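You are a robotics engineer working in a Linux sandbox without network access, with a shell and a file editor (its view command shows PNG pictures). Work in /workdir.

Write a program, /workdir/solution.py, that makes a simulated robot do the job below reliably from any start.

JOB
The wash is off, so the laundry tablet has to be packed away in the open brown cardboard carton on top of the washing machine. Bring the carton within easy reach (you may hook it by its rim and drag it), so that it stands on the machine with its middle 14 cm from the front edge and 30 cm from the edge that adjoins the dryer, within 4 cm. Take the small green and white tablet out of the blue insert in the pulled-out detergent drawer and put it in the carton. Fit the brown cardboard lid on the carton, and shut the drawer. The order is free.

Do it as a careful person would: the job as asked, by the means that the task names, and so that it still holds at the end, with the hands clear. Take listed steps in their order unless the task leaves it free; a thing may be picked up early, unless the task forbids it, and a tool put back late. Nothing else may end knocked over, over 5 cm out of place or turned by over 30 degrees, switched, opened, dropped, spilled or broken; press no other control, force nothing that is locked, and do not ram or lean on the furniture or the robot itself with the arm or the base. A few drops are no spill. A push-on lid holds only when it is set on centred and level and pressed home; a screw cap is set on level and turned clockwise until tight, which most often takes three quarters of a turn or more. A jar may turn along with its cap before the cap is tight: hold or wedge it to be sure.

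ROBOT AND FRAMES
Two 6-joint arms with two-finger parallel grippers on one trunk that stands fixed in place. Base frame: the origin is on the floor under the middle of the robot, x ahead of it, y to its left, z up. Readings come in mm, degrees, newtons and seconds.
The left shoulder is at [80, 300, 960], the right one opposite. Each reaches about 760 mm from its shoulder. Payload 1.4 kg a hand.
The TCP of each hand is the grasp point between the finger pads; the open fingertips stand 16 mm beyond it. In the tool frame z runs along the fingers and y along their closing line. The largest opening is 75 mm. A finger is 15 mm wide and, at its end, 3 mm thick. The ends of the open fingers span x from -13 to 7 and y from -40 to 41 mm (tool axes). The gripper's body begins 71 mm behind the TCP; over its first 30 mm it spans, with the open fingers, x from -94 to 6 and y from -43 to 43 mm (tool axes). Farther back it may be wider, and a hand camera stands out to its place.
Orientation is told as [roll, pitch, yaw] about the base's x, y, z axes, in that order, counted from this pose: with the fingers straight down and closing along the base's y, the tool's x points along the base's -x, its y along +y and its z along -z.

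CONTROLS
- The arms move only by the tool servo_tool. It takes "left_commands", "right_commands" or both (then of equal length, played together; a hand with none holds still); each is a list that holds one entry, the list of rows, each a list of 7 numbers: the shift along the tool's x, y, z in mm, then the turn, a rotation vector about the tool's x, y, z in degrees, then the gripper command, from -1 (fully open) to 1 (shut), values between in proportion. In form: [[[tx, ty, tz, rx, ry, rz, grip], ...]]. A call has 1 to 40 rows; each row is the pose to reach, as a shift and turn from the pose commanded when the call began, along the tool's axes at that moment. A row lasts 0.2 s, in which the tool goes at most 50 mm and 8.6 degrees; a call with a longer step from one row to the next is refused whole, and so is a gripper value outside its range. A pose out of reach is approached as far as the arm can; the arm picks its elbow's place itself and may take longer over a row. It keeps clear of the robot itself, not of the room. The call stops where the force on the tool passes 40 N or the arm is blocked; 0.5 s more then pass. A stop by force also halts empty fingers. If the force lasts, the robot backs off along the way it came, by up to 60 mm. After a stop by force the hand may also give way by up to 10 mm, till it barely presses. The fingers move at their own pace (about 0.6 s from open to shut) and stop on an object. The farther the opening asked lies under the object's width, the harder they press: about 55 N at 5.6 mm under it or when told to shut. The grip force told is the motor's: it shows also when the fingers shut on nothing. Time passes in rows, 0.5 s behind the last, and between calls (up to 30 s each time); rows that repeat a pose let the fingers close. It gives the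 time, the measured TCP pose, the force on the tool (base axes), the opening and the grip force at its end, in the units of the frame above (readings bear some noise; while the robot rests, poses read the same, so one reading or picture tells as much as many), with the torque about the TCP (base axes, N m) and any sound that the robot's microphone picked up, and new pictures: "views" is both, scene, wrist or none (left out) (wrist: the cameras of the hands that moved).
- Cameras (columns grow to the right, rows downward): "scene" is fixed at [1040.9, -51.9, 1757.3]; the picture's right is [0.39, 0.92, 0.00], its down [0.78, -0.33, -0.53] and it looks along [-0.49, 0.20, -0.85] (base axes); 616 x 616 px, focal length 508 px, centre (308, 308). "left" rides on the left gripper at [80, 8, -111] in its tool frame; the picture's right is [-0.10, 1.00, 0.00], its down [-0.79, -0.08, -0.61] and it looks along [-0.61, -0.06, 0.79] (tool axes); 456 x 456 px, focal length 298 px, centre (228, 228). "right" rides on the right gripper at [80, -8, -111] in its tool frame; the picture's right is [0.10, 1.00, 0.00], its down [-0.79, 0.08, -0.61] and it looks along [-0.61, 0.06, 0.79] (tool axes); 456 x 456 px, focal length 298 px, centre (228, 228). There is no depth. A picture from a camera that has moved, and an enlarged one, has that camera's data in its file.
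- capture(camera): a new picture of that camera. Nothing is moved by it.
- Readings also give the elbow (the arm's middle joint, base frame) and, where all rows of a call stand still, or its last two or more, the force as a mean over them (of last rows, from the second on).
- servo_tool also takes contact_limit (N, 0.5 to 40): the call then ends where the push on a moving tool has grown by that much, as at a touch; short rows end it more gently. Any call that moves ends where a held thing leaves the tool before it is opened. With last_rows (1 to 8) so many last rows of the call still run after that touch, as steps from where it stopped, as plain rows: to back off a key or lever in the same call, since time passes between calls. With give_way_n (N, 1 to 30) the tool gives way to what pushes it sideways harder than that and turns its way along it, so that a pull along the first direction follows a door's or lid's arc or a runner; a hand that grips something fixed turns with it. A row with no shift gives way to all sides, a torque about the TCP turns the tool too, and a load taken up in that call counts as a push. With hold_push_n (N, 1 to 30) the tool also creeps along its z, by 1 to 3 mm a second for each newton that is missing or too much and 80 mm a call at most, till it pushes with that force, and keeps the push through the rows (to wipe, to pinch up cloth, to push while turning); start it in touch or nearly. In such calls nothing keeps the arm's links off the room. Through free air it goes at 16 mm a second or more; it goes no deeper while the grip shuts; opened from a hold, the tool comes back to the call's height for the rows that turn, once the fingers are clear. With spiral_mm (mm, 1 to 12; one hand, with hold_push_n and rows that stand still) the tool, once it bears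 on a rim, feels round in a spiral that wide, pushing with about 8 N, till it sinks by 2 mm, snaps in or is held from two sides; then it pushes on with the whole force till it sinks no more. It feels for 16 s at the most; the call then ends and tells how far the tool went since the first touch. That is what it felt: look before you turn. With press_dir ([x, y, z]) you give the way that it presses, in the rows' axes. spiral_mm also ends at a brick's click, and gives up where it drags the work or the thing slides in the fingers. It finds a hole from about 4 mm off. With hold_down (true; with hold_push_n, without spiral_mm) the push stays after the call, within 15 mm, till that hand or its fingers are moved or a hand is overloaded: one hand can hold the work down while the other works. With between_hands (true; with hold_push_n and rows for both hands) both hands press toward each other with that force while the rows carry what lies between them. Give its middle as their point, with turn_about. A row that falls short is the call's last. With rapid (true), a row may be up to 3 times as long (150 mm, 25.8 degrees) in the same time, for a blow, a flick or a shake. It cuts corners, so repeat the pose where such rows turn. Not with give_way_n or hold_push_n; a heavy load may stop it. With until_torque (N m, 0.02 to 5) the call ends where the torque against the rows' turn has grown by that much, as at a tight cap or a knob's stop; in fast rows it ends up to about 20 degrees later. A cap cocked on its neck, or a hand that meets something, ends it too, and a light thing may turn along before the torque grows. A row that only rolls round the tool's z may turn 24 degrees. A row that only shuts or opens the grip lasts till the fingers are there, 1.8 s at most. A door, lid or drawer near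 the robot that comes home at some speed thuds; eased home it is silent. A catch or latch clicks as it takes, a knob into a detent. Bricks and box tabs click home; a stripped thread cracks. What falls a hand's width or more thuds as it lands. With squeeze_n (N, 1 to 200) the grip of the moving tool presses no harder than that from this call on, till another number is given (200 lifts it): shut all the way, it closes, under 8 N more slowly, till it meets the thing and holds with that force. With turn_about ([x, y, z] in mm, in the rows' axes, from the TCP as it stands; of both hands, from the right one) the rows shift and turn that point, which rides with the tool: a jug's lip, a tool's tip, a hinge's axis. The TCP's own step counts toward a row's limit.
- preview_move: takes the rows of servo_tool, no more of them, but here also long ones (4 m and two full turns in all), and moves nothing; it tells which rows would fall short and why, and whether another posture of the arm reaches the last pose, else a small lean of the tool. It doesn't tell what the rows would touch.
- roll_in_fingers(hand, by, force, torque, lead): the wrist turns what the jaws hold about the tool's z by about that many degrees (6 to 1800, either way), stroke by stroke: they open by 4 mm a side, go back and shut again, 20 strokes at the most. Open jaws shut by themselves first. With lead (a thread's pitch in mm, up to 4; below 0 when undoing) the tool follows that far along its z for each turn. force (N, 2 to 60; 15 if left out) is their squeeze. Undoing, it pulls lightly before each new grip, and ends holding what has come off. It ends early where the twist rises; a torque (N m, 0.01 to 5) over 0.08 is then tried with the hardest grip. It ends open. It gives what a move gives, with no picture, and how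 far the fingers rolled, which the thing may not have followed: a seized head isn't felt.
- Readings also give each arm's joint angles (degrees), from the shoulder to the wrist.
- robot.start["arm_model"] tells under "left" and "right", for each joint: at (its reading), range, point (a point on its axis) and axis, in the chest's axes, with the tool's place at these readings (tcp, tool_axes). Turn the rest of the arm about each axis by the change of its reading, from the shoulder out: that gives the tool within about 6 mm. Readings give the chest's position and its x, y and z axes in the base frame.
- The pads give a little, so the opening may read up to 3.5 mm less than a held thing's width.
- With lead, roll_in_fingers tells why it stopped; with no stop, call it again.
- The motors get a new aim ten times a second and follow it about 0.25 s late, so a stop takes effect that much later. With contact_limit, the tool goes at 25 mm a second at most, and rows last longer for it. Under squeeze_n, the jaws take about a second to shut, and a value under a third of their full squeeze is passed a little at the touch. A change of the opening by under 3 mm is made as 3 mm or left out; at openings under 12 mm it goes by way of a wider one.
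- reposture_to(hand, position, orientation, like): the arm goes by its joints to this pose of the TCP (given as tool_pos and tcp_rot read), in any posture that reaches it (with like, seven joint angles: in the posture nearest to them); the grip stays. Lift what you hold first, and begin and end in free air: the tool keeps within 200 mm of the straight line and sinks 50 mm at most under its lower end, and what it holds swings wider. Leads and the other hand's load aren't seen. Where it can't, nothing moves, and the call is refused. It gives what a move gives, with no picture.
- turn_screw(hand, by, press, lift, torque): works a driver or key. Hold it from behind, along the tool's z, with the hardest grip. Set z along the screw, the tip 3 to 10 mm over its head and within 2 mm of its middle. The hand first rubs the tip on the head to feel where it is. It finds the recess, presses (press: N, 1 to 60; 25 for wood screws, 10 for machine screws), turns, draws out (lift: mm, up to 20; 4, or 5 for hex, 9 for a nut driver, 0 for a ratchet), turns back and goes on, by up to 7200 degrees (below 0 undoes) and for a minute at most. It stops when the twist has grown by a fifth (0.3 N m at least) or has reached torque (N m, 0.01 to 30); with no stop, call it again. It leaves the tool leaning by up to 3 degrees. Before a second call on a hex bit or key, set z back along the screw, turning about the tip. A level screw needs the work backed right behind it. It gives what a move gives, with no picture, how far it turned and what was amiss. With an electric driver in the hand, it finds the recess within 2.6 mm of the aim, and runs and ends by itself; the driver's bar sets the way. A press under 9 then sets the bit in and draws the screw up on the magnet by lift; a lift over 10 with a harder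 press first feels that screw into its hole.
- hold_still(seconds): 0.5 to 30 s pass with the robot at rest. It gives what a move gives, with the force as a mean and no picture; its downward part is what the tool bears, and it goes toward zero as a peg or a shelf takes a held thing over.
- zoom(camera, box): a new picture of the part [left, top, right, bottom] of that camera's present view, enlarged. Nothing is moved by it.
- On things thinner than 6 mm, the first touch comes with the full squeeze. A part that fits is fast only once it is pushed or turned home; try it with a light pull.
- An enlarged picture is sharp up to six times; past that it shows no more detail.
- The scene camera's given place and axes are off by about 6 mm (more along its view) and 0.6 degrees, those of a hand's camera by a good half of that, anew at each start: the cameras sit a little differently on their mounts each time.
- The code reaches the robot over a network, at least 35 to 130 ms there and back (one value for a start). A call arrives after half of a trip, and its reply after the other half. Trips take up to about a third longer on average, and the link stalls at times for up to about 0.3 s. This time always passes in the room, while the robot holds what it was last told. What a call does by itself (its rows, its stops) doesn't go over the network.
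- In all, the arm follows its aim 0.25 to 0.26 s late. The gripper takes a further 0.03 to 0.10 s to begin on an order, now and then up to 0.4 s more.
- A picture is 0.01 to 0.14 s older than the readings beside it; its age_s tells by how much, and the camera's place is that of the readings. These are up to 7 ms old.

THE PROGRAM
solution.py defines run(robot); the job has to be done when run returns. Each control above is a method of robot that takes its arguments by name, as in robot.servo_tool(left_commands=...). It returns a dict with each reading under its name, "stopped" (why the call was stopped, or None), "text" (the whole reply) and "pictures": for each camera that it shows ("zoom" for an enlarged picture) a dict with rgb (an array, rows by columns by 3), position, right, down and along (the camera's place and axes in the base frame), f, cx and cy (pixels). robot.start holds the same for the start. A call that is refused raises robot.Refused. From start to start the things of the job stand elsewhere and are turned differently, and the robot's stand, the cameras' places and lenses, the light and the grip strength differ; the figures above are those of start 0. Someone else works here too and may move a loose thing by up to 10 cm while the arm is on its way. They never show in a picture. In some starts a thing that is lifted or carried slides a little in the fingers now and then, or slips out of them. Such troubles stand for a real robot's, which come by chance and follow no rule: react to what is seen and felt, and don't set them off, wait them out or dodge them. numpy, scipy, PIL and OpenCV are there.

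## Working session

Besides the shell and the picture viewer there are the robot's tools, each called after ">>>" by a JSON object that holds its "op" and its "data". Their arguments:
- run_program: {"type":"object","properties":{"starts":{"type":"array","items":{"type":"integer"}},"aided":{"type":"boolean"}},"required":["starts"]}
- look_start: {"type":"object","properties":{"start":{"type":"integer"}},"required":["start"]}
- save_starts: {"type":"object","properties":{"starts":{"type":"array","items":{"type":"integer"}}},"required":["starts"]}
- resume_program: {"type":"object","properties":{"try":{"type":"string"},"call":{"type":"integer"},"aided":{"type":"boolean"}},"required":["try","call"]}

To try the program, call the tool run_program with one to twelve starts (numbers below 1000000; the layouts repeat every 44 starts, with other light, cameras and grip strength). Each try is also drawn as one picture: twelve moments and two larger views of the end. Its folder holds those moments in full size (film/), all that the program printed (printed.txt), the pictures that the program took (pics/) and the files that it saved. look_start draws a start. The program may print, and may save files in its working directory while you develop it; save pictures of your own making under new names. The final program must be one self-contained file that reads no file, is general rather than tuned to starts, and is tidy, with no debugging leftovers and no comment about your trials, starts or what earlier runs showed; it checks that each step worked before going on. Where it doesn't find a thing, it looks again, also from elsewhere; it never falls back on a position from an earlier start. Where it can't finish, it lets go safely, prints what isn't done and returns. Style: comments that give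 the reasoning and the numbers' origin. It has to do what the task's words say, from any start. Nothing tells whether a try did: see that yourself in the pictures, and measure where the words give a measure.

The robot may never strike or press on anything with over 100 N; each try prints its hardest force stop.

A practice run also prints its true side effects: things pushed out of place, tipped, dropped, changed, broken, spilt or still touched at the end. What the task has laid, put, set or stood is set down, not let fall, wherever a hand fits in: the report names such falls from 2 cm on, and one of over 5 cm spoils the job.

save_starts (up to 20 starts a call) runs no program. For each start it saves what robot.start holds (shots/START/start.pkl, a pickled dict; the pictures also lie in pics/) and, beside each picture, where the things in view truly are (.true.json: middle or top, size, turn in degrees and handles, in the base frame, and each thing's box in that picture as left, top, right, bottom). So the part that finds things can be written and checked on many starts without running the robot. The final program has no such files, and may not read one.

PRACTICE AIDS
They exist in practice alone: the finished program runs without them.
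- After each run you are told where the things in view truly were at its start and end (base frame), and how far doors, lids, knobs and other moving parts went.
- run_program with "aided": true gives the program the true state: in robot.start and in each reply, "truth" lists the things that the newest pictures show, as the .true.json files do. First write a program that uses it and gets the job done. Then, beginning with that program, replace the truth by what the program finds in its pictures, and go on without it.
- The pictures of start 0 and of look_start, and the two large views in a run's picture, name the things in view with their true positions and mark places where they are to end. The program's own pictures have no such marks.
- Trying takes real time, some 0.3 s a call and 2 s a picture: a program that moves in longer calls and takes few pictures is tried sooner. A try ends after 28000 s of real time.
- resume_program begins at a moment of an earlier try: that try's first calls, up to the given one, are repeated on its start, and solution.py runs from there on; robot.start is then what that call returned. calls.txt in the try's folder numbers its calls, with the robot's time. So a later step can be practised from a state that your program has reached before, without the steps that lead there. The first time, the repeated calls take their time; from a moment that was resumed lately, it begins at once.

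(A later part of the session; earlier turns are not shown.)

```bash
cd /workdir && cat src/40_motion.py src/50_scene.py
```

```text
# ---------------------------------------------------------------- moving

def tight(margin, roomy):
    """The cost of a margin: 0 from roomy on, 10 at none, infinite below."""
    return np.where(margin >= 0, 10 * np.maximum(1 - margin / roomy, 0) ** 2, np.inf)


class Link:
    """The robot, and its latest readings."""

    def __init__(self, robot):
        self.robot, self.readings = robot, robot.start

    def call(self, name, **arguments):
        try:
            reply = getattr(self.robot, name)(**arguments)
        except self.robot.Refused as refusal:
            raise Setback(f"{name} was refused: {refusal}")
        if "left_tool_pos" in reply:
            self.readings = reply
        return reply


class Arm:
    """One arm.  Rows count from the commanded pose, which isn't read back, so it is kept here."""

    def __init__(self, link, hand):
        self.link, self.hand = link, hand
        self.aim, self.gap = self.pose, min(self.opening, WIDEST)
        self.load = np.zeros((0, 4))        # balls in the tool's frame that fill what is carried

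    @property
    def pose(self):
        roll, pitch, yaw = self.link.readings[self.hand + "_tcp_rot"]
        return (moved(self.link.readings[self.hand + "_tool_pos"])
                @ turn("z", yaw) @ turn("y", pitch) @ turn("x", roll) @ DOWN)

    @property
    def opening(self):
        return self.link.readings[self.hand + "_finger_gap"]

    @property
    def force(self):
        return np.array(self.link.readings[self.hand + "_wrist_force"])

    def balls(self):
        return arm_balls(self.hand, arm_joints(self.hand, self.pose), self.opening)

    def play(self, poses, **options):
        """Runs through the poses, one a row, and gives the last reply."""
        for first in range(0, len(poses), 40):
            part = np.array(poses[first:first + 40])
            steps = inverse(self.aim) @ part
            rows = np.column_stack([steps[:, :3, 3], Rotation.from_matrix(steps[:, :3, :3]).as_rotvec(degrees=True),
                                    np.full(len(part), 1 - 2 * self.gap / WIDEST)])
            reply = self.link.call("servo_tool", **{self.hand + "_commands": [rows.tolist()]}, **options)
            self.aim = part[-1]
            if reply["stopped"]:
                self.aim = self.pose
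                raise Setback(reply["stopped"])
            if "out of reach" in reply["text"] and norm(self.aim[:3, 3] - self.pose[:3, 3]) > 15:
                self.aim = self.pose
        return reply

    def glide(self, *goals, pace=10.0):
        """Goes straight from pose to pose, by pace mm a row at most."""
        poses = [self.aim]
        for goal in goals:
            start, step = poses[-1], step_between(poses[-1], goal)
            count = int(max(norm(step[:3]) / pace, norm(step[3:]) / min(pace / 4, 7))) + 1
            poses += [nudged(start, step * (i + 1) / count) for i in range(count)]
        return self.play(poses[1:])

    def offset(self, goal):
        """The command for a goal near by: it keeps the present lead of the command over the tool."""
        return nudged(goal, step_between(self.pose, self.aim))

    def settle(self, goal, within=2.5):
        """Takes out what the soft joints left over.  In free air that is never much."""
        for _ in range(3):
            miss = step_between(self.pose, goal)
            if norm(miss[:3]) < within and norm(miss[3:]) < within / 2:
                return
            aim = nudged(self.aim, 0.85 * miss)
            if norm(aim[:3, 3] - goal[:3, 3]) > 22:
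                raise Setback("something holds the hand back")
            self.glide(aim)

    def reach(self, *goals):
        """Goes slowly through poses near by and settles on the last."""
        self.glide(*(self.offset(goal) for goal in goals), pace=8)
        self.settle(goals[-1])

    def grip(self, gap, **options):
        self.gap = gap
        return self.play([self.aim], **options)

    def clearance(self, joints, blocks, gap=None, skip=()):
        """The least distance of the arm, and of its load, from the blocks."""
        centres, radii = arm_balls(self.hand, joints, self.gap if gap is None else gap)
        radii[list(skip)] = -1000
        if len(self.load):
            centres = np.concatenate([centres, placed(arm_frames(self.hand, joints)[3], self.load[:, :3])], -2)
            radii = np.concatenate([radii, self.load[:, 3]])
        return (distance_to(blocks, centres) - radii).min(-1)

    def rate(self, paths, blocks, gap, spare, slack=0.0, skip=()):
        """A cost for each path (..., poses, 4, 4): 0 if it is roomy, infinite if it can't be run.

        It needs spare mm to all blocks and slack degrees to all joint limits.
        """
        joints = arm_joints(self.hand, paths)
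        free = joint_slack(joints).min(-1) - slack
        able = (free > 0) & (np.abs(np.diff(joints, axis=-2)).max((-2, -1), initial=0) < 70)
        cost = np.where(able, tight(free, 20), np.inf)
        if blocks and able.any():
            cost[able] += tight(self.clearance(joints[able], blocks, gap, skip).min(-1) - spare, 15)
        return cost

    def routes(self, start, goal):
        """Ways from joints to joints, the likeliest first: direct, over the top, then at random."""
        lift = np.array([0, -1.0, 0, 0, 0, 0])
        for a, b in sorted(itertools.product((0, 5, 10, 18, 30, 45), repeat=2), key=sum):
            yield np.array([start, start + a * lift, goal + b * lift, goal])
        rng = np.random.default_rng(0)
        for width in np.linspace(5, 35, 400):
            yield np.array([start, *(end + width * (lift + 0.7 * rng.normal(size=6)) for end in (start, goal)), goal])

    def travel(self, goal, blocks, pace=36.0):
        """Goes to a pose through free air, with 18 mm to spare except near the two ends."""
        ends = arm_joints(self.hand, np.array([self.aim, goal]))
        spare = self.clearance(ends, blocks)
        low, high = np.minimum(JOINT_LOW, ends.min(0)), np.maximum(JOINT_HIGH, ends.max(0))
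        for route in self.routes(*ends):
            route = np.clip(route, low, high)
            joints = np.concatenate([np.linspace(a, b, int(np.abs(b - a).max() / 1.5) + 2)
                                     for a, b in zip(route, route[1:])])
            poses = arm_frames(self.hand, joints)[3]
            way = np.cumsum(np.append(0, norm(np.diff(poses[:, :3, 3], axis=0))))
            needed = np.minimum(18, np.minimum(spare[0] + 0.15 * way, spare[1] + 0.15 * (way[-1] - way)) - 3)
            if (self.clearance(joints, blocks) >= needed).all():
                break
        else:
            raise Setback(f"the {self.hand} arm has no clear way")
        rows = []
        for a, b in zip(route, route[1:]):
            count = 1
            while np.abs(b - a).max() > 1e-6:
                leg = arm_frames(self.hand, np.linspace(a, b, count + 1))[3]
                steps = np.array([step_between(p, q) for p, q in zip(leg, leg[1:])])
                if norm(steps[:, :3]).max() < pace and norm(steps[:, 3:]).max() < pace / 4.5:
                    rows += [*leg[1:], leg[-1]]             # the repeated row keeps the corner
                    break
                count += 1
        if rows:
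            self.play(rows)
# ---------------------------------------------------------------- what stands where

FLAT_SPREAD = (8, 8, 1.5, 0.3, 0.3, 4)      # how far off a thing on the machine's top may be
FREE_SPREAD = (9, 9, 9, 4, 4, 4)            # and one in the hand or on the carton
SURE = 0.75                                 # share of the edges in sight that a true fit has


def levelled(pose, size):
    return standing(*pose[:2, 3], TOP + size[2] / 2, yaw_of(pose))


def displacement(a, b):
    """How far a box's corner has gone at the most between two poses."""
    return norm(placed(a, corners(LID)) - placed(b, corners(LID))).max()


class Scene:
    """Finds the things and keeps their poses in the base frame."""

    def __init__(self, link, arms):
        self.link, self.arms = link, arms
        self.camera_error, self.white, self.overview = np.zeros(6), None, None
        self.machine = self.carton = self.lid = self.soap = self.tablet = None
        self.drawer_out = DRAWER_TRAVEL

    # -- pictures

    def view(self, picture):
        view = View(picture, self.camera_error, self.white)
        for arm in self.arms.values():
            view.hide_balls(*arm.balls())
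        return view

    def wide_view(self):
        self.picture = self.link.call("capture", camera="scene")["pictures"]["scene"]
        self.overview = self.view(self.picture)
        return self.overview

    def close_view(self, point, radius):
        """An enlarged picture of what lies within a radius of a point."""
        whole = self.overview
        size = whole.cover.shape[0]
        side = int(np.clip(2 * radius * whole.focal / whole.depth(point), size / 6, size))
        left, top = (int(np.clip(c - side / 2, 0, size - side)) for c in whole.pixels(point))
        reply = self.link.call("zoom", camera="scene", box=[left, top, left + side, top + side])
        return self.view(reply["pictures"]["zoom"])

    def hand_view(self, arm):
        return View(self.link.call("capture", camera=arm.hand)["pictures"][arm.hand])

    def hidden(self, centres, radii, points):
        """The share of the points that balls (..., n, 3) hide from the scene camera."""
        rays = points - self.overview.eye
        lengths = norm(rays)
        centres = centres - self.overview.eye
        along = centres @ np.swapaxes(rays / lengths[..., None], -1, -2)
        covers = (norm(centres)[..., None] ** 2 - along ** 2 < (radii[:, None] + 6) ** 2)
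        return (covers & (along < lengths[..., None, :])).any(-2).mean(-1)

    # -- finding

    def find_box(self, view, size, others=()):
        fits = [fit_box(view, pose, size, FLAT_SPREAD, others)
                for pose in search_box(view, self.machine, size, TOP + size[2] / 2, others)]
        pose, support, _ = max(fits, key=lambda fit: fit[1] * fit[2] ** 0.3, default=(None, 0, 0))
        return pose if support >= SURE else None

    def locate(self):
        """Finds the machine and trues the camera; tells whether that worked."""
        self.camera_error = np.zeros(6)
        view = self.wide_view()
        machine = find_machine(view)
        if machine is None:
            return False
        self.machine = machine
        x, y = combinations(np.linspace(LEFT + 20, RIGHT - 20, 30), np.linspace(FRONT + 40, BACK - 20, 30))
        spots = view.pixels(placed(machine, np.stack([x, y, 0 * x + TOP], -1)))
        colours = np.stack([sample(np.float32(self.picture["rgb"][..., i]), spots) for i in range(3)], -1)
        self.white = np.median(colours[sample(view.bright, spots) > 0.8], 0)
        view, boxes = self.view(self.picture), []
        for size in (CARTON, LID):
            pose = self.find_box(view, size, boxes)
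            if pose is not None:
                spot = view.on_level(view.pixels(pose[:3, 3]), TOP + size[2] / 2)
                boxes.append((standing(*spot, yaw_of(pose)), size))
        self.camera_error, self.machine = calibrate(view, machine, boxes)
        self.overview = self.view(self.picture)
        return True

    def sight_things(self, view):
        """Finds carton, lid and soap anywhere on the machine; what isn't found is None."""
        self.carton = self.find_box(view, CARTON)
        self.lid = self.find_box(view, LID, [] if self.carton is None else [(self.carton, CARTON)])
        self.soap = None
        for patch in blobs(cv2.GaussianBlur(view.lime, (0, 0), 1.5) > 0.09):
            spots = view.on_level(patch, TOP + 0.7 * SOAP[2])
            (x, y), (length, width), yaw = cv2.minAreaRect(np.float32(spots[:, :2]))
            if 1200 < length * width < 12000 and self.inset(np.array([x, y, TOP])) > -100:
                self.soap = standing(x, y, TOP + SOAP[2] / 2, yaw), np.array([length, width, SOAP[2]])
                break

    def survey(self):
        """Finds the things in the whole picture and measures them in enlarged ones."""
        known = self.carton, self.lid
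        self.sight_things(self.wide_view())
        if not (self.measure_apart() or self.measure_covered()):
            self.carton, self.lid = known
            raise Setback("the carton and the lid aren't both to be seen")

    def measure_apart(self):
        """Measures carton and lid where each stands on the machine; tells whether they do."""
        if self.carton is None or self.lid is None:
            return False
        carton = self.measure(self.carton, CARTON, FLAT_SPREAD, [(self.lid, LID)])
        lid = self.measure(self.lid, LID, FLAT_SPREAD, [(self.carton, CARTON)])
        if lid is None:                     # it may have tipped over an edge
            lid = self.measure(self.lid, LID, FREE_SPREAD, [(self.carton, CARTON)])
        if carton is None or lid is None:
            return False
        self.carton, self.lid = levelled(carton, CARTON), levelled(lid, LID)
        return True

    def measure_covered(self):
        """Measures a lid on the carton, seated or askew, and the carton by what shows below it."""
        guesses = search_box(self.overview, self.machine, CARTON, TOP + CARTON[2] / 2)
        if not guesses:
            return False
        view = self.close_view(guesses[0][:3, 3] + [0, 0, 20], 195)
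        fits = []
        for carton in guesses[:2]:
            seat = carton @ SEAT
            for start in [seat] + [seat @ turn("z", way) @ shift(6, 0, 14) @ turn("y", 8) @ turn("z", -way)
                                   for way in range(0, 360, 90)]:
                lid, support, _ = fit_box(view, start, LID, FREE_SPREAD, behind=[(carton, CARTON)])
                fits.append((support, lid, carton))
        support, lid, carton = max(fits, key=lambda fit: fit[0])
        # An open carton has nearly the outline of a shut one, but a dark inside.
        x, y = combinations(*(np.linspace(-0.42, 0.42, 12) * side for side in LID[:2]))
        face = sample(view.bright, view.pixels(placed(lid, np.stack([x, y, 0 * x + LID[2] / 2], -1))))
        if support < SURE or np.nanpercentile(face, 10) < 0.7 * np.nanpercentile(face, 90):
            return False
        carton, support, _ = fit_box(view, carton, CARTON, FLAT_SPREAD, [(lid, LID)])
        self.carton, self.lid = levelled(carton, CARTON), lid
        return support >= SURE - 0.15

    @property
    def covered(self):
        return self.lid is not None and self.lid[2, 3] > RIM - 2 * LID[2]

    @property
    def seated(self):
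        """With a skirt on the rim the lid leans by 5 degrees or more, or lies 23 mm too high."""
        return self.covered and tilt_of(self.lid) < 3.2 and self.lid[2, 3] < (self.carton @ SEAT)[2, 3] + 10

    def measure(self, guess, size, spread, others=(), behind=()):
        """A box's pose from an enlarged picture: None if it isn't there, the guess if it is hidden."""
        pose, support, share = fit_box(self.close_view(guess[:3, 3], 165), guess, size, spread, others, behind)
        if share < 0.15:
            return guess
        return pose if support >= SURE - 0.05 else None

    def carton_stands_still(self, others=None):
        """Someone else works here, so a thing is looked at again just before it is touched."""
        now = self.measure(self.carton, CARTON, FLAT_SPREAD, others or [(self.lid, LID)])
        return now is not None and displacement(now, self.carton) < 12

    def lid_now(self, spread):
        if self.covered:
            return self.measure(self.lid, LID, spread, behind=[(self.carton, CARTON)])
        return self.measure(self.lid, LID, spread, [(self.carton, CARTON)])

    def lid_stands_still(self):
        now = self.lid_now(FLAT_SPREAD)
        return now is not None and displacement(now, self.lid) < 12

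    def follow_lid(self, step):
        """Measures the lid after it has slid by about that step; tells whether it was found."""
        self.lid = moved(step) @ self.lid
        if self.covered:
            self.carton = moved(step) @ self.carton
        now = self.lid_now((12, 12, 1.5, 0.3, 0.3, 7))
        if now is not None:
            self.lid = standing(*now[:2, 3], self.lid[2, 3], yaw_of(now))
        return now is not None

    def sight_tablet(self, view):
        """The tablet's pose by its green top, on whichever surface the line of sight meets."""
        green = cv2.GaussianBlur(view.green / (view.bright + 0.15), (0, 0), 1.5)
        for patch in blobs(green > 0.12):
            for floor, holds in ((TOP + LID[2], self.on_lid), (TOP, self.on_top), (INSERT_FLOOR, self.in_drawer)):
                spots = view.on_level(patch, floor + TABLET[2] - 2)
                (x, y), sides, yaw = cv2.minAreaRect(np.float32(spots[:, :2]))
                if holds(np.array([x, y, floor])) and 10 < min(sides) and 25 < max(sides) < 70:
                    return standing(x, y, floor + TABLET[2] / 2, yaw + 90 * (sides[1] > sides[0]))
        return None

    def find_tablet(self):
        """Looks into the insert, then all over the machine."""
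        insert = self.machine @ shift(z=INSERT_FLOOR + TABLET[2] / 2) @ turn("z", 90)
        self.tablet = self.sight_tablet(self.close_view(insert[:3, 3], 100))
        if self.tablet is None:
            self.tablet = self.sight_tablet(self.overview)
        if self.tablet is None:
            self.tablet = insert

    # -- places

    def local(self, points):
        return placed(inverse(self.machine), np.reshape(points, (-1, 3))).reshape(np.shape(points))

    def inset(self, points):
        """How far points lie within the machine's flat top, seen from above."""
        x, y = np.moveaxis(self.local(points)[..., :2], -1, 0)
        return np.min([x - LEFT, RIGHT - x, y - SHOULDER, BACK - y], 0)

    def on_top(self, point):
        return self.inset(point) > 0

    def on_lid(self, point):
        return self.lid is not None and distance_to([(self.lid, LID)], point[None])[0] < 3

    def in_drawer(self, point):
        x, y, _ = self.local(point)
        return abs(x) < PANEL_HALF and PANEL_FACE < y < FRONT

    def footing(self, poses, size, load=(0.0, 0.0)):
        """How far an upright box may be out of place before a load on it tips it off the top.

        The load must lie within the part of the outline that the top bears.  That part shrinks at
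        a stroke when a side slips over an edge, so it is tried on smaller tops too.
        """
        run = np.linspace(-0.5, 0.5, 25)
        ring = np.array([p for t in run for p in ((t, -0.5, 0), (t, 0.5, 0), (-0.5, t, 0), (0.5, t, 0))]) * size
        ways = np.radians(np.arange(0, 360, 7.5))
        reach = np.float32((ring[:, :2] - load) @ np.array([np.cos(ways), np.sin(ways)]))
        inset = self.inset(placed(poses, ring))[..., None]
        return np.min([less + np.maximum(np.where(inset > less, reach, -100).max(-2).min(-1), 0)
                       for less in (0, 8, 16, 24)], 0)

    def way(self, start, end, size, other):
        """Poses that take a box over the top past another and the soap, straight or in a bow."""
        run = np.linspace(0, 1, 11)
        step = end[:3, 3] - start[:3, 3]
        aside = np.cross([0, 0, 1], step) / max(norm(step), 1)
        yaws = yaw_of(start) + run * wrapped(yaw_of(end) - yaw_of(start))
        for bow in (0, 35, -35, 70, -70, 120, -120):
            spots = start[:3, 3] + np.outer(run, step) + np.outer(4 * bow * run * (1 - run), aside)
            poses = standing(*spots.T, yaws)
            margins = [WALL - 10 - self.local(placed(poses, corners(size)))[..., 1].max(-1)]
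            margins += [footprint_gap(poses, size, *box) - spare
                        for box, spare in ((other, 10), (self.soap, 18)) if box is not None]
            if all((margin >= min(0, margin[0] - 2)).all() for margin in margins):
                footing = self.footing(poses, size)
                if footing.min() >= min(30, footing[0] - 2, footing[-1] - 2):
                    return poses
        return None

    def off_goal(self, poses):
        return norm(self.local(poses[..., :3, 3])[..., :2] - GOAL)

    def drawer_blocks(self, out):
        """The drawer's panel first, then its handle, tray and insert."""
        frame = self.machine @ shift(y=DRAWER_TRAVEL - out)
        parts = [block((-PANEL_HALF, PANEL_FACE, 740), (PANEL_HALF, PANEL_FACE + 13, PANEL_TOP), frame),
                 block((-43, PANEL_FACE - 32, 768), (43, PANEL_FACE, 782), frame)]
        if out > 10:
            insert = frame @ shift(z=INSERT_RIM - 25)
            parts += [block((-80, PANEL_FACE, 720), (80, FRONT, INSERT_FLOOR - 2), frame),
                      *hollow(insert, np.array([2 * INSERT_HALF, 2 * INSERT_HALF, 50]), 3)[:4]]
        return parts

    def blocks(self, arm, carton=True, lid=True, drawer=True):
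        """All that an arm has to keep clear of."""
        other = next(a for a in self.arms.values() if a is not arm)
        centres, radii = other.balls()
        base = arm_base(arm.hand)
        found = [block((LEFT, FRONT, 0), (RIGHT, BACK, TOP), self.machine),
                 block((RIGHT, FRONT - 25, 0), (RIGHT + 620, BACK, TOP), self.machine),     # dryer
                 block((100, FRONT - 30, 0), (RIGHT, FRONT, 803), self.machine),            # dial, keys, door
                 block((-2000, WALL, 0), (2000, WALL + 500, 2500), self.machine),
                 block(*BEAM), block((-75, -30, 850), (-15, 30, 2000)),
                 block(base - [35, 35, 100], base + [35, 35, 20]),
                 block((centres - radii[:, None]).min(0), (centres + radii[:, None]).max(0))]
        if self.soap is not None:
            found.append(self.soap)
        if drawer:
            found += self.drawer_blocks(self.drawer_out)
        if carton and self.carton is not None:
            found += hollow(self.carton, CARTON, CARD)
        if lid and self.lid is not None:
            found.append((self.lid, LID))
        return found
```

```bash
cd /workdir && cat src/60_plan.py
```

```text
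# ---------------------------------------------------------------- planning

# A plan for one hand: its cost, the arm, and the tool's poses in their order.
Plan = namedtuple("Plan", "cost arm poses")
NO_PLAN = Plan(np.inf, None, None)

WALL_GAP = 50.0                             # opening round the carton's wall: 24 mm a side
LID_GAP = 62.0                              # and round the lid's edge: 18 mm a side
LID_BITE = 19.0                             # how far the fingertips reach in under and over the lid
NEAR_GOAL = 22.0                            # leaves 18 of the 40 mm for the errors of measuring


def cheapest(arm, paths, cost):
    if not cost.size:
        return NO_PLAN
    best = np.unravel_index(np.argmin(cost), cost.shape)
    return Plan(cost[best], arm, paths[best])


def best_of(plans):
    return min(plans, key=lambda plan: plan.cost, default=NO_PLAN)


def backed(tools, back, up):
    return shift(z=up) @ tools @ shift(z=-back)


def tip_at(spots, axes, inset=0.0):
    """Tool poses that put the point inset mm behind the fingertips on the spots."""
    return moved(spots) @ axes @ shift(z=inset - TIP)


def wall_grasps():
    """Pinches of the carton's walls in its frame, the TCP 13 mm under the rim, and their costs."""
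    side, along, slant, roll = combinations((0, 90, 180, 270), np.linspace(-1, 1, 9), np.arange(21, 160, 6), (0, 180))
    length, width = (np.where(side % 180, CARTON[1 - i], CARTON[i]) / 2 for i in (0, 1))
    grasps = (turn("z", side) @ shift(along * (length - 24), width - CARD / 2, CARTON[2] / 2 - 13)
              @ pointing(0, slant, roll))
    room = hand_room(grasps, hollow(np.eye(4), CARTON, CARD), WALL_GAP)
    cost = tight(room - 6, 12) + 2 * along ** 2 + np.abs(slant - 90) / 25
    return grasps[np.isfinite(cost)], cost[np.isfinite(cost)]


def hanging(out, side, rise, lean, lift, pull):
    """The lid in the carton's frame, hung over the corner opposite to the ways out and side.

    From its seat it is raised by lift at that corner, by rise more toward out and by lean more
    toward side, and it is drawn by pull along both.
    """
    corner = (LID[2] / 2 - CARD) * np.array([0, 0, 1]) - (out + side) * CARTON / 2
    slope = (out * np.asarray(rise)[..., None] + side * lean) / CARTON
    tilt = turn("x", np.degrees(np.arcsin(slope[..., 1]))) @ turn("y", -np.degrees(np.arcsin(slope[..., 0])))
    return SEAT @ moved(corner + (out + side) * pull + [0, 0, lift]) @ tilt @ moved(-corner)


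def lid_fitting(out, side, rise):
    """The lid's poses (..., 4, 4, 4) in the carton's frame while it is put on.

    It comes down 10 mm beyond the far corner, is drawn back till both far skirts have pulled the
    carton square, and is levelled crosswise while the pull goes on.  Only the held side is then
    still up, by enough for the lower finger to clear the rim.
    """
    least = np.maximum(rise - 10, 25)
    return np.stack([hanging(out, side, least, 25, 42, -10), hanging(out, side, least, 25, 6, -10),
                     hanging(out, side, least, 25, 6, 3), hanging(out, side, rise, 0, 0, 10)], -3)


def lid_grasps():
    """Pinches of the lid's edge in its frame: the grasps, the lid's poses for putting it on, costs."""
    edge, along, slant, roll = combinations((0, 90, 180, 270), (-1, -0.75, -0.45, -0.15, 0.15, 0.45, 0.75, 1),
                                            np.arange(-45, 46, 15), (-90, 90))
    depth, length = (np.where(edge % 180, LID[1 - i], LID[i]) / 2 for i in (0, 1))
    frame = turn("z", edge)
    grasps = frame @ shift(depth, along * (length - 14)) @ pointing(180 + slant, 0, roll) @ shift(z=LID_BITE - TIP)
    out, side = frame[:, :3, 0], frame[:, :3, 1] * np.sign(along)[:, None]
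    rises = np.arange(30, 50, 2.0)
    room = hand_room(lid_fitting(out, side, rises[:, None])[..., -1, :, :] @ grasps,
                     hollow(np.eye(4), CARTON, CARD), LID[2])
    rise = rises[np.argmax(room >= 3, 0)]
    cost = (tight(room.max(0) - 3, 1) + tight(hand_room(grasps, [(np.eye(4), LID)], LID[2], FINGERS) - 12, 10)
            + (slant / 20) ** 2 + 4 * along ** 2 + (rise - 30) / 3)
    good = np.isfinite(cost)
    return grasps[good], lid_fitting(out, side, rise)[good], cost[good]


class Planner:
    """Searches hand poses and places for the things.  It moves nothing."""

    def __init__(self, scene, arms):
        self.scene, self.arms = scene, list(arms.values())
        self.wall_grasps, self.lid_grasps = wall_grasps(), lid_grasps()

    def on_machine(self, x, y, height, yaw):
        """Upright poses at places in the machine's frame; the yaw counts in the base frame."""
        x, y = np.broadcast_arrays(x, y)
        return standing(*placed(self.scene.machine, np.stack([x, y, 0 * x + height], -1)).T, yaw)

    def rest(self, arm):
        """Folded poses clear of the work, those first that hide the least of it from the camera."""
        scene = self.scene
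        swing, shoulder, elbow = combinations(np.arange(-100, 101, 20.0), (-50, -30, -10), (105, 130))
        joints = np.stack([swing, shoulder, elbow, 0 * swing + 70, 0 * swing, 0 * swing], -1)
        x, y, z = combinations(np.linspace(LEFT - 40, RIGHT - 40, 9), np.linspace(-40, BACK - 20, 9), (TOP - 40, RIM))
        work = placed(scene.machine, np.stack([x, y, z], -1))
        centres, radii = arm_balls(arm.hand, joints, WIDEST)
        apart = (norm(centres[:, :, None] - work) - radii[:, None]).min((1, 2))
        cost = (200 * scene.hidden(centres, radii, work) + np.abs(swing) / 25 + tight(apart, 200)
                + tight(arm.clearance(joints, scene.blocks(arm), WIDEST) - 25, 30))
        return arm_frames(arm.hand, joints[np.argsort(cost)[:np.isfinite(cost).sum()]])[3]

    # -- sliding and dragging

    def slide(self, way, size):
        """A shut fingertip on top of a box that is to go a way: its poses from pressing to lifting."""
        scene = self.scene
        x, y = combinations(np.linspace(-1, 1, 5) * (size[0] / 2 - 22), np.linspace(-1, 1, 5) * (size[1] / 2 - 20))
        borne = np.array([scene.footing(way[[0, len(way) // 2, -1]], size, load).min() for load in zip(x, y)])
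        spot, aside, dip, roll = combinations(np.flatnonzero(borne > 15), (-25, 0, 25), (78, 65, 52, 40, 31, 24), (0, 90, -90))
        spots = np.swapaxes(placed(way, np.stack([x, y, 0 * x + size[2] / 2], -1)[spot]), 0, 1)
        cost = (np.hypot(x, y)[spot] / 12 + tight(borne[spot] - 15, 25) + ((78 - dip) / 14) ** 2
                + np.abs(aside) / 25 + np.abs(roll) / 45)
        plans = []
        for arm in self.arms:
            axes = pointing(bearing(arm.hand, spots[:, len(way) // 2]) + aside, dip, roll)
            touch = tip_at(spots, axes[:, None])
            paths = np.concatenate([shift(z=30) @ touch[:, :1], touch, shift(z=30) @ touch[:, -1:]], 1)
            above = hand_room(touch[:, 0], [(way[0], size)], 0, FINGER_ENDS)
            blocks = scene.blocks(arm, lid=False, carton=not scene.covered)
            plans.append(cheapest(arm, paths, cost + tight(above - 4, 10)
                                  + arm.rate(paths[:, ::2], blocks, 0, 12, skip=FINGER_ENDS)))
        return best_of(plans)

    def drag(self, way):
        """A pinch of the carton's wall that takes it a way: its poses from above it to above it."""
        grasps, cost = self.wall_grasps
        held = way @ grasps[:, None]
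        paths = np.concatenate([backed(held[:, :1], 55, 12), held, backed(held[:, -1:], 55, 12)], 1)
        return best_of(cheapest(arm, paths, cost + arm.rate(paths[:, ::2], self.scene.blocks(arm, carton=False),
                                                            WALL_GAP, 12)) for arm in self.arms)

    # -- the tablet

    def pick_tablet(self, arm):
        """Above the tablet and round it, the tips 2 mm over the floor; with the width taken and the play."""
        scene = self.scene
        way, skew, dip, lean = combinations((0, 90, 180, 270), (-24, -12, 0, 12, 24), np.arange(40, 115, 6), (-12, 0, 12))
        grasps = scene.tablet @ pointing(way + skew, dip) @ turn("x", lean) @ shift(z=7 - TIP)
        paths = np.stack([backed(grasps, 30, 35), backed(grasps, 12, 14), grasps], 1)
        cost = (skew / 12) ** 2 + (lean / 6) ** 2 + ((dip - 90) / 20) ** 2
        floor = scene.tablet[2, 3] - TABLET[2] / 2
        # The floor that the tablet lies on is meant to be neared, so the blocks end below it.
        blocks = [(pose @ shift(z=-12) if abs(pose[2, 3] + size[2] / 2 - floor) < 4 else pose, size)
                  for pose, size in scene.blocks(arm)]
        options = []
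        for across, play in itertools.product((0, 1), (26, 20, 15)):
            chosen = way % 180 == 90 * (1 - across)
            rating = arm.rate(paths[chosen], blocks, TABLET[across] + play, 2) + (26 - play) ** 2 / 20
            options.append((cheapest(arm, paths[chosen], cost[chosen] + rating), TABLET[across], play))
        return min(options, key=lambda option: option[0].cost)

    def put_tablet(self, arm, carton, gap, margin=0.0):
        """From above the rim down to the carton's floor."""
        x, y, aside, dip, roll, flatter = combinations(
            np.linspace(-56, 56, 5), (-24, 0, 24), (-25, 0, 25), (52, 58, 65, 74, 84), (0, 45, -45, 90, -90), (0, 1))
        spots = placed(carton, np.stack([x, y, 0 * x + CARD + 18 - CARTON[2] / 2], -1))
        heading = bearing(arm.hand, spots) + aside
        up = np.array([1, 0.65, 0.35, 0])[:, None]
        paths = np.swapaxes(moved(spots) @ turn("z", heading) @ shift(-35 * flatter * up, 0, 114 * up)
                            @ pointing(0, dip - 14 * flatter * up, roll) @ shift(z=7 - TIP), 0, 1)
        cost = arm.rate(paths, [], gap, 0, margin) + np.hypot(x, y) / 30 + np.abs(roll) / 45 + flatter
        able = np.isfinite(cost)
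        paths, cost = paths[able], cost[able]
        cost += tight(hand_room(paths, hollow(carton, CARTON, CARD)[:4], gap).min(-1) - 8 - margin, 15)
        paths, cost = paths[np.argsort(cost)[:40]], np.sort(cost)[:40]
        blocks = self.scene.blocks(arm, carton=False)
        return cheapest(arm, paths, cost + arm.rate(paths, blocks, gap, 10, skip=FINGER_ENDS))

    def packing_way(self, pickers):
        """A way for the carton to a place near its goal where the tablet can be set down in it."""
        scene = self.scene
        x, y, twist = combinations(GOAL[0] + np.arange(-224, 161, 32), GOAL[1] + np.arange(-64, 241, 32),
                                   (0, -30, 30, -60, 60))
        places = self.on_machine(x, y, TOP + CARTON[2] / 2, yaw_of(scene.carton) + twist)
        reach = np.min([norm(places[:, :2, 3] - arm_base(arm.hand)[:2]) for arm, _ in pickers], 0)
        cost = (np.minimum(scene.off_goal(places), 60) / 6 + scene.off_goal(places) / 60 + np.abs(twist) / 15
                + norm(places[:, :2, 3] - scene.carton[:2, 3]) / 60 + tight(640 - reach, 90)
                + tight(scene.footing(places, CARTON) - 40, 20)
                + tight(footprint_gap(places, CARTON, scene.lid, LID) - 15, 15))
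        for i in np.argsort(cost)[:min(80, np.isfinite(cost).sum())]:
            way = scene.way(scene.carton, places[i], CARTON, (scene.lid, LID))
            if (way is not None and any(self.put_tablet(arm, places[i], gap, 4).cost < 25 for arm, gap in pickers)
                    and np.isfinite(self.drag(way[:6]).cost)):
                return way
        return None

    def clearing_way(self):
        """A way for the lid to the machine's front left, where it leaves the carton room."""
        scene = self.scene
        x, y = combinations(np.arange(-60, 41, 20.0), np.arange(170, 300, 20.0))
        places = self.on_machine(x, y, TOP + LID[2] / 2, yaw_of(scene.lid))
        cost = x / 4 + y / 8 + tight(scene.footing(places, LID) - 35, 20)
        for i in np.argsort(cost)[:np.isfinite(cost).sum()]:
            if norm(places[i, :2, 3] - scene.lid[:2, 3]) < 30:
                break
            way = scene.way(scene.lid, places[i], LID, (scene.carton, CARTON))
            if way is not None and np.isfinite(self.slide(way[:6], LID).cost):
                return way
        return None

    # -- the drawer

    def push_drawer(self):
        """A shut fingertip on the panel, beside or over the handle: before it, on it, and home."""
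        scene = self.scene
        spot, aside, dip, roll = combinations(range(3), np.arange(-70, 71, 10), np.arange(0, 71, 10), np.arange(-90, 91, 30))
        x, z = np.array([(-64, 790), (0, 801), (64, 790)])[spot].T
        axes = pointing(90 + aside, dip, roll)
        home = scene.machine @ tip_at(np.stack([x, 0 * x + PANEL_FACE + DRAWER_TRAVEL, z], -1), axes)
        back = np.array([scene.drawer_out + 30, scene.drawer_out, scene.drawer_out / 2, 0])
        paths = moved(-back[:, None] * scene.machine[:3, 1]) @ home[:, None]
        # A push across the fingers bends the soft wrist, so they should point along the runners.
        cost = 40 * (1 - axes[:, 1, 2]) + np.abs(x) / 40 + np.abs(roll) / 90
        cost += tight(hand_room(home, scene.drawer_blocks(0)[1:], 0) - 3, 8)
        cost += tight(hand_room(home, scene.blocks(self.arms[0], drawer=False)[:1], 0, FINGER_ENDS) - 6, 15)
        paths, cost = paths[np.isfinite(cost)], cost[np.isfinite(cost)]
        return best_of(cheapest(arm, paths, cost + arm.rate(paths, scene.blocks(arm, drawer=False), 0, 6, skip=FINGER_ENDS))
                       for arm in self.arms)

    # -- the lid

    def lid_picks(self, arm, lids, margin):
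        """For each place of the lid and each grasp: the poses before it, on it and lifted, and a cost."""
        grasps, _, cost = self.lid_grasps
        dips = np.array([3.0, 12.0])
        tools = shift(z=3) @ lids[:, None, None] @ grasps[:, None] @ turn("x", np.outer(grasps[:, 2, 1], dips))
        paths = np.stack([tools @ shift(z=-45), tools, shift(z=45) @ tools], -3)
        rating = np.full(tools.shape[:3], np.inf)
        over = self.scene.inset((tools @ shift(z=TIP))[..., :3, 3]) < -8
        rating[over] = arm.rate(paths[over], self.scene.blocks(arm, lid=False, carton=False), LID_GAP, 3 + margin, margin)
        rating += dips / 4
        best = np.argmin(rating, -1)
        return np.take_along_axis(paths, best[..., None, None, None, None], 2)[:, :, 0], rating.min(-1) + cost

    def lid_plans(self):
        """Where lid and carton should stand for one grasp to take the lid up and put it on.

        Yields the pick and the two places, the cheapest first; a place is None where the thing
        can stay.  Places yet to be reached get wider margins, since they are reached only roughly.
        """
        scene = self.scene
        grasps, fittings, _ = self.lid_grasps
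        x, y = np.hstack([combinations(np.arange(-50, 151, 20.0), np.arange(124, 185, 10.0)),
                          combinations(np.arange(-77, -20, 10.0), np.arange(190, 460, 30.0))])
        lids = self.on_machine(x, y, TOP + LID[2] / 2, yaw_of(scene.lid))
        lids = np.concatenate([[scene.lid], lids[scene.footing(lids, LID) >= 23]])
        lid_cost = 20 + norm(lids[:, :2, 3] - scene.lid[:2, 3]) / 60 + tight(scene.footing(lids, LID) - 21, 20)
        lid_cost[0] = tight(scene.footing(scene.lid, LID) - 4, 1)
        ring = [(0, 0)] + [(r * np.cos(a), r * np.sin(a)) for r in (15, 70) for a in np.radians(np.arange(0, 360, 60))]
        spot, twist = combinations(range(len(ring)), np.arange(-90, 90, 15.0))
        cartons = self.on_machine(*(GOAL + np.array(ring)[spot]).T, TOP + CARTON[2] / 2, yaw_of(scene.carton) + twist)
        cartons = np.concatenate([[scene.carton], cartons])
        off = scene.off_goal(cartons)
        carton_cost = (np.append(0, 20 + np.abs(twist) / 8) + off / 4 + 45 * (off > NEAR_GOAL)
                       + tight(scene.footing(cartons, CARTON) - 40, 10))
        apart = footprint_gap(lids[:, None], LID, cartons, CARTON) - 12
        apart[0, 0] += 8
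        base = lid_cost[:, None] + carton_cost + tight(apart, 10)

        options = []
        for arm in self.arms:
            picks, pick_cost = (np.concatenate(parts) for parts in
                                zip(self.lid_picks(arm, lids[:1], 0), self.lid_picks(arm, lids[1:], 4)))
            useful = np.argsort(pick_cost.min(0))[:min(70, np.isfinite(pick_cost).any(0).sum())]
            if not len(useful):
                continue
            ends = fittings[useful][:, [0, -1]] @ grasps[useful, None]
            paths = cartons[:, None, None, None] @ turn("z", np.array([0, 180]))[:, None] @ ends[:, None]
            slack = np.append(0, np.full(len(cartons) - 1, 6))[:, None, None]
            fit_cost = arm.rate(paths, [], 0, 0, slack).min(-1)
            total = pick_cost[:, None, useful] + fit_cost
            for i, j in np.argwhere(np.isfinite(base + total.min(-1))):
                g = useful[np.argmin(total[i, j])]
                options.append((Plan(base[i, j] + total[i, j].min(), arm, picks[i, g]), g, i, j))
        for pick, g, i, j in sorted(options, key=lambda option: option[0].cost):
            yield pick, g, lids[i] if i else None, cartons[j] if j else None
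```

```bash
cd /workdir && cat src/70_job.py; cat dev/wrap.py
```

```text
# ---------------------------------------------------------------- the job

CARD_SQUEEZE, LID_SQUEEZE, TABLET_SQUEEZE = 15.0, 22.0, 20.0    # N; gentle, yet well over the weights
# How far a fingertip is commanded into the lid; the soft arm presses with about 0.7 N for each mm.
RUB_DEPTH, SLIDE_DEPTH, HOME_DEPTH = 10.0, 12.0, 22.0
DRAWER_PUSH = 29.0                          # N; a catch takes 25 at the most


class Job:
    """Looks, picks the step that is due, does it, and looks again, till nothing is left."""

    def __init__(self, robot):
        self.link = Link(robot)
        self.arms = {hand: Arm(self.link, hand) for hand in HANDS}
        self.scene = Scene(self.link, self.arms)
        self.planner = Planner(self.scene, self.arms)
        self.rests = {}
        self.packed = self.pressed = False

    # -- deciding

    def next_step(self):
        """The step that is due, with its arguments; None when the job is done."""
        scene = self.scene
        if not self.packed:
            return self.packing_step()
        if scene.drawer_out:
            return self.shut_drawer, self.planner.push_drawer()
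        if not scene.covered:
            return self.covering_step()
        return self.closing_step()

    def as_far_as_can(self, way, plan_for):
        """A plan for the whole way, else for its first part; the rest follows with a new grip."""
        for end in (len(way), 8, 6, 4):
            plan = plan_for(way[:end])
            if np.isfinite(plan.cost):
                return plan, way[:end]
        return None

    def carton_step(self, way):
        found = None if way is None else self.as_far_as_can(way, self.planner.drag)
        return found and (self.drag_carton, *found)

    def lid_step(self, way):
        found = None if way is None else self.as_far_as_can(way, lambda part: self.planner.slide(part, LID))
        return found and (self.slide, *found)

    def packing_step(self):
        scene, planner = self.scene, self.planner
        picks = [pick for pick in map(planner.pick_tablet, self.arms.values()) if np.isfinite(pick[0].cost)]
        # A lid far out is fetched first, since the carton at its goal may bar the way to it.
        if min(norm(scene.lid[:2, 3] - arm_base(hand)[:2]) for hand in HANDS) > 620:
            step = self.lid_step(planner.clearing_way())
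            if step:
                return step
        if not picks:
            step = self.lid_step(planner.clearing_way())
        else:
            costs = [plan.cost + planner.put_tablet(plan.arm, scene.carton, width + 16).cost for plan, width, _ in picks]
            if min(costs) < np.inf:
                return (self.pack_tablet, *picks[np.argmin(costs)])
            step = (self.carton_step(planner.packing_way([(plan.arm, width + 16) for plan, width, _ in picks]))
                    or self.lid_step(planner.clearing_way()))
        if not step:
            raise Setback("no way is found to bring tablet and carton together")
        return step

    def covering_step(self):
        scene = self.scene
        for pick, grasp, lid, carton in itertools.islice(self.planner.lid_plans(), 150):
            if lid is None and carton is None:
                return self.put_lid_on, pick, grasp
            # One of the two goes first, past the other where it stands, and the other after it.
            step = None
            if carton is None or scene.way(scene.carton, carton, CARTON, (scene.lid if lid is None else lid, LID)) is not None:
                if lid is None:
                    step = self.carton_step(scene.way(scene.carton, carton, CARTON, (scene.lid, LID)))
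                else:
                    step = self.lid_step(scene.way(scene.lid, lid, LID, (scene.carton, CARTON)))
            if not step and lid is not None and carton is not None and scene.way(scene.lid, lid, LID, (carton, CARTON)) is not None:
                step = self.carton_step(scene.way(scene.carton, carton, CARTON, (scene.lid, LID)))
            if step:
                return step
        raise Setback("no way is found to put the lid on")

    def closing_step(self):
        scene, planner = self.scene, self.planner
        seat = scene.carton @ SEAT
        if not scene.seated:
            # A skirt rests on the rim where the lid is high; drawn that way, it drops over it.
            way = -scene.lid[:2, 2] * 10 if tilt_of(scene.lid) > 3.2 else seat[:2, 3] - scene.lid[:2, 3]
            length = 22 + max((seat[:2, 3] - scene.lid[:2, 3]) @ way / norm(way), 0)
            ends = moved(np.outer((0, 0.5, 1), [*(length * way / norm(way)), 0])) @ scene.lid
            return self.rub_lid, planner.slide(ends, LID)
        if scene.off_goal(seat) > NEAR_GOAL:
            goal = planner.on_machine(*GOAL[:, None], seat[2, 3], yaw_of(seat))[0]
            step = self.lid_step(scene.way(seat, goal, LID, None))
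            if step:
                return step
        if not self.pressed:
            return self.press_lid, planner.slide(seat[None], LID)
        return None

    # -- between the steps

    def stand_back(self, choice=0):
        """Folds the arms away, out of the camera's sight; another choice gives it another view."""
        for arm in self.arms.values():
            if (arm.hand, choice) not in self.rests:
                poses = self.planner.rest(arm)
                self.rests[arm.hand, choice] = poses[3 * choice % len(poses)]
            rest = self.rests[arm.hand, choice]
            if norm(step_between(arm.aim, rest)) > 1:
                arm.travel(rest, self.scene.blocks(arm))

    def get_bearings(self):
        """The hands start low over the things; they rise by the shoulder alone before they swing."""
        scene = self.scene
        for _ in range(3):
            for arm in self.arms.values():
                arm.glide(arm_frames(arm.hand, arm_joints(arm.hand, arm.aim) - [0, 14, 0, 0, 0, 0])[3], pace=25)
            if scene.locate():
                scene.sight_things(scene.overview)
                self.stand_back()
                if scene.locate():
                    return
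        raise Setback("the machine with its open drawer isn't to be seen")

    def look(self):
        scene = self.scene
        scene.survey()
        if not self.packed:
            scene.find_tablet()

    @contextmanager
    def visit(self, arm, before, gap, leave):
        """Brings the hand before a thing and, whatever happens there, takes it away empty."""
        arm.grip(gap)
        arm.travel(before, self.scene.blocks(arm))
        try:
            yield
        finally:
            if arm.gap != gap:
                arm.grip(gap)
            arm.glide(leave(arm.aim), pace=15)

    # -- the steps

    def drag_carton(self, plan, way):
        arm, scene = plan.arm, self.scene
        before, on = plan.poses[:2]
        with self.visit(arm, before, WALL_GAP, lambda tool: backed(tool, 55, 14)):
            if not scene.carton_stands_still():
                raise Setback("the carton has been moved")
            arm.settle(before)
            arm.reach(on)
            arm.grip(0, squeeze_n=CARD_SQUEEZE)
            held = way @ inverse(way[0]) @ arm.pose
            scene.carton = way[-1]
            arm.glide(*(arm.offset(pose) for pose in held), pace=14)
            arm.settle(held[-1], within=4)

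    @contextmanager
    def pressing(self, plan, depth):
        """A fingertip bears on the lid, commanded so far into it; yields the commands for its way."""
        arm, scene = plan.arm, self.scene
        before, *touch, _ = plan.poses
        with self.visit(arm, before, 0, lambda tool: shift(z=depth + 34) @ tool):
            if not scene.lid_stands_still():
                raise Setback("the lid has been moved")
            arm.reach(shift(z=14) @ touch[0])
            commands = [shift(z=-depth) @ arm.offset(pose) for pose in touch]
            arm.glide(commands[0], pace=7)
            lead = arm.aim[:3, 3] - arm.pose[:3, 3]
            yield commands
            # The arm is still bent by the friction and would fling the lid on as the finger lifts.
            arm.glide(moved((arm.pose[:3, 3] + lead - arm.aim[:3, 3]) * [1, 1, 0]) @ arm.aim, pace=12)

    def slide(self, plan, way):
        """Slides the lid, and the carton if it is on that.  It lags, so the camera sees it home."""
        arm, scene = plan.arm, self.scene
        self.pressed = False
        with self.pressing(plan, SLIDE_DEPTH) as commands:
            for _ in range(4):
                start = arm.pose[:3, 3]
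                arm.glide(*commands, pace=12)
                if not scene.follow_lid((arm.pose[:3, 3] - start) * [0.95, 0.95, 0]):
                    break
                miss = (way[-1, :3, 3] - scene.lid[:3, 3]) * [1, 1, 0]
                if not 5 < norm(miss) < 70:
                    break
                commands = [moved(miss) @ arm.aim]

    def rub_lid(self, plan):
        with self.pressing(plan, RUB_DEPTH) as commands:
            plan.arm.glide(*commands, pace=4)

    def press_lid(self, plan):
        with self.pressing(plan, HOME_DEPTH):
            self.pressed = True

    @contextmanager
    def carrying(self, arm, poses, width, squeeze):
        """Takes a thing by the poses (before, on, lifted), and puts it back if its step fails."""
        before, on, lifted = poses
        gap = arm.gap
        arm.reach(on)
        arm.grip(0, squeeze_n=squeeze)
        try:
            if abs(arm.opening - width) > 6:
                arm.grip(gap)
                arm.glide(arm.offset(before))
                raise Setback("the fingers missed")
            arm.glide(arm.offset(lifted))
            yield
        except Setback:
            if arm.gap == 0 and abs(arm.opening - width) < 6:
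                arm.travel(lifted, self.scene.blocks(arm, lid=False), pace=25)
                arm.reach(on)
                arm.grip(gap)
                arm.glide(arm.offset(before))
            raise
        finally:
            arm.load = arm.load[:0]

    def pack_tablet(self, plan, width, play):
        arm, scene = plan.arm, self.scene
        arm.grip(width + play)
        arm.travel(plan.poses[0], scene.blocks(arm))
        arm.settle(plan.poses[0])
        # The hand's camera shares the hand's error, so it tells best where the fingers must go.
        seen = scene.sight_tablet(scene.hand_view(arm))
        if seen is None:
            raise Setback("the hand's camera doesn't see the tablet")
        fix = seen[:3, 3] - scene.tablet[:3, 3]
        print("hand fix", fix.round(1), wrapped(yaw_of(seen) - yaw_of(scene.tablet), 180).round())
        above, near, on = moved(fix) @ plan.poses
        arm.reach(above, near)
        with self.carrying(arm, (above, on, above), width, TABLET_SQUEEZE):
            arm.load = np.array([[0, 0, TIP - 7, 20.0]])
            entry, *down = self.planner.put_tablet(arm, scene.carton, width + 16).poses
            arm.travel(entry, scene.blocks(arm), pace=28)
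            if not scene.carton_stands_still():
                raise Setback("the carton has been moved")
            arm.settle(entry)
            arm.reach(*down)
            self.packed = abs(arm.opening - width) < 6
            arm.grip(width + 14)
            arm.glide(*(arm.offset(pose) for pose in [*down[-2::-1], entry]), pace=12)

    def shut_drawer(self, plan):
        """Pushes the drawer in, and on till its catch is heard or the push is firm."""
        arm, scene = plan.arm, self.scene
        before, *_, home = plan.poses
        inward = scene.machine[:3, 1]
        with self.visit(arm, before, 0, lambda tool: moved(-45 * inward) @ arm.offset(arm.pose)):
            arm.settle(before)
            at_home = arm.offset(home)
            arm.glide(at_home, pace=9)
            for _ in range(14):
                # The soft arm swerves under the push, so half of that is taken out at each step.
                swerve = step_between(arm.pose, home)
                swerve[:3] -= (swerve[:3] @ inward) * inward
                reply = arm.glide(moved(7 * inward) @ nudged(arm.aim, swerve / 2), pace=5)
                short = (home[:3, 3] - arm.pose[:3, 3]) @ inward
                print("drawer", short.round(1), (arm.force @ inward).round(1), reply.get("heard"))
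                if -arm.force @ inward > DRAWER_PUSH or ("heard" in reply and short < 12):
                    break
            arm.glide(at_home)
            scene.drawer_out = 0 if short < 12 else short

    def put_lid_on(self, pick, grasp):
        arm, scene = pick.arm, self.scene
        grasps, fittings, _ = self.planner.lid_grasps
        carton = [(scene.carton, CARTON)]
        self.pressed = False
        arm.grip(LID_GAP)
        arm.travel(pick.poses[0], scene.blocks(arm))
        if not scene.lid_stands_still():
            raise Setback("the lid has been moved")
        arm.settle(pick.poses[0])
        with self.carrying(arm, pick.poses, LID[2], LID_SQUEEZE):
            lid = scene.measure(arm.pose @ inverse(grasps[grasp]), LID, (9, 9, 12, 6, 6, 5), carton)
            if lid is None:
                raise Setback("the lid isn't to be seen in the hand")
            held = inverse(arm.pose) @ lid
            print("held", step_between(inverse(grasps[grasp]), held).round(1))
            if not scene.carton_stands_still([(lid, LID)]):
                raise Setback("the carton has been moved")
            x, y = combinations(np.linspace(-88, 88, 8), np.linspace(-58, 58, 6))
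            arm.load = np.insert(placed(held, np.stack([x, y, 0 * x], -1)), 3, 15, 1)
            ways = scene.carton @ turn("z", np.array([0, 180]))[:, None] @ fittings[grasp]
            way = ways[np.argmax(joint_slack(arm_joints(arm.hand, ways @ inverse(held))).min(-1))]
            hover = way[0] @ inverse(held)
            arm.travel(hover, scene.blocks(arm, lid=False), pace=25)
            arm.settle(hover)
            # The arm's error changes with its posture, so the lid is measured again where it counts.
            lid = scene.measure(arm.pose @ held, LID, (8, 8, 8, 2.5, 2.5, 2.5), behind=carton)
            if lid is None:
                raise Setback("the lid isn't to be seen over the carton")
            print("held change", step_between(arm.pose @ held, lid).round(1))
            _, hung, drawn, level = way @ inverse(lid) @ arm.pose
            arm.reach(shift(z=22) @ hung)
            arm.reach(hung)
            arm.reach(drawn)
            arm.reach(level)
            arm.grip(34)
            # The fingers slide out along the pull, so their friction keeps the far skirts in touch.
            pull = (way[2, :3, 3] - way[1, :3, 3]) * [1, 1, 0]
            away = pull / norm(pull) - arm.aim[:3, 2] * [1, 1, 0]
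            arm.glide(moved(35 * away / norm(away)) @ arm.aim, pace=5)
            arm.glide(moved(40 * away / norm(away)) @ arm.aim, pace=15)
            scene.carton = moved(0.7 * pull) @ scene.carton
            scene.lid = scene.carton @ shift(z=12) @ SEAT

    def work(self):
        self.get_bearings()
        setbacks = 0
        for _ in range(30):
            try:
                self.stand_back()
                self.look()
                step = self.next_step()
                if step is None:
                    return
                action, *arguments = step
                action(*arguments)
            except Setback as setback:
                print("setback:", setback)
                setbacks += 1
                if setbacks > 2:
                    return


def run(robot):
    Job(robot).work()
"development wrapper: logs the calls, the steps and the truth; restores the state on a resume"
import sys,pickle,glob,os,time,traceback
import numpy as np
import sol
from sol import *
np.set_printoptions(linewidth=220,suppress=True)
NAMES={'keepsake box':'carton','keepsake box lid':'lid','laundry tablet':'tablet','washing machine detergent drawer':'drawer'}
class Proxy:
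    def __init__(s,robot): s.r=robot; s.start=robot.start; s.Refused=robot.Refused; s.log=[]; s.T={}; s.n=0; s.job=None; s.note(robot.start); s.trace=open('trace.txt','w')
    def note(s,r):
        ch=[]
        for t in r.get('truth',[]) or []:
            k=NAMES.get(t['name'])
            if k:
                v=(t.get('centre'),t.get('yaw'),t.get('tilt'))
                if k not in s.T or v!=(s.T[k].get('centre'),s.T[k].get('yaw'),s.T[k].get('tilt')): ch.append(f"{k} {v}")
                s.T[k]=t
        return ch
    def __getattr__(s,name):
        def f(**k):
            r=getattr(s.r,name)(**k); s.n+=1; s.log.append((name,k,r)); ch=s.note(r)
            who=[x.name for x in traceback.extract_stack() if x.filename.endswith('sol.py')][2:-1]
            line=f"{s.n} {'.'.join(who)} "
            for h in HANDS:
                if h+'_commands' in k:
                    extra=[l for l in r['text'].split('\n') if not l.startswith(('left_','right_','chest','time_s')) and 'joints allow' not in l]
                    line+=f"{h[0]} x{len(k[h+'_commands'][0])} t{r['time_s']} {r[h+'_tool_pos']} {r[h+'_tcp_rot']} F{r[h+'_wrist_force']} gap {r[h+'_finger_gap']} {r[h+'_grip_force']} {r['stopped'] or ''} {extra or ''}"
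            print(line,*ch,file=s.trace,flush=True)
            return r
        return f
def err(p,t,period=180):
    if p is None or t is None: return None
    return np.append(p[:3,3]-t['centre'],wrapped(yaw_of(p)-t['yaw'],period)).round(1).tolist()
def where(sc,p): return None if p is None else f"({sc.local(p[:3,3])[0]:.0f},{sc.local(p[:3,3])[1]:.0f},{wrapped(yaw_of(p)-yaw_of(sc.machine),180):.0f})"
SC=('camera_error','white','machine','carton','lid','soap','tablet','drawer_out')
def run(robot,verbose=True):
    P=Proxy(robot); job=Job(P); sc=job.scene; states={}
    ns=job.next_step
    def key(r): return (round(r['time_s'],1),*r['left_tool_pos'],*r['right_tool_pos'])
    def next_step():
        states[key(job.link.readings)]=pickle.dumps(({k:getattr(sc,k) for k in SC},{k:v for k,v in job.__dict__.items() if k not in('link','arms','scene','planner','next_step','get_bearings')},{h:(a.aim,a.gap) for h,a in job.arms.items()}))
        pickle.dump(states,open('states.pkl','wb'))
        t=time.process_time(); st=ns()
        e=' '.join(f"{k}{err(getattr(sc,k),P.T.get(k))}" for k in ('carton','lid','tablet') if k in P.T and not(k=='tablet' and job.packed))
        d=''
        if st and len(st)>1 and isinstance(st[1],Plan) and st[1].arm:
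            d=f"{st[1].arm.hand} c{st[1].cost:.0f} dip{np.degrees(np.arcsin(-st[1].poses[1][2,2])):.0f}"
            if len(st)>2 and isinstance(st[2],np.ndarray) and st[2].ndim==3: d+=' to '+where(sc,st[2][-1])
        print(f"[{P.n}] C{where(sc,sc.carton)} L{where(sc,sc.lid)} {e} -> {st and st[0].__name__} {d} {time.process_time()-t:.0f}s")
        return st
    job.next_step=next_step
    if robot.start['time_s']>1:
        best=(1e9,None)
        for f in sorted(glob.glob('/workdir/runs/*/states.pkl')):
            for k,v in pickle.load(open(f,'rb')).items():
                d=np.abs(np.subtract(k,key(robot.start))).sum()
                if d<=best[0]: best=(d,v,f)
        print('state',round(best[0],1),best[2],key(robot.start))
        a,b,c=pickle.loads(best[1]); sc.__dict__.update(a); job.__dict__.update(b)
        for h in c: job.arms[h].aim,job.arms[h].gap=c[h]
        job.get_bearings=lambda:None
    try: job.work()
    finally:
        for n,k,r in P.log:
            for p in r.get('pictures',{}).values(): p['rgb']=np.asarray(p['rgb'])
        pickle.dump(P.log,open('log.pkl','wb'))
```

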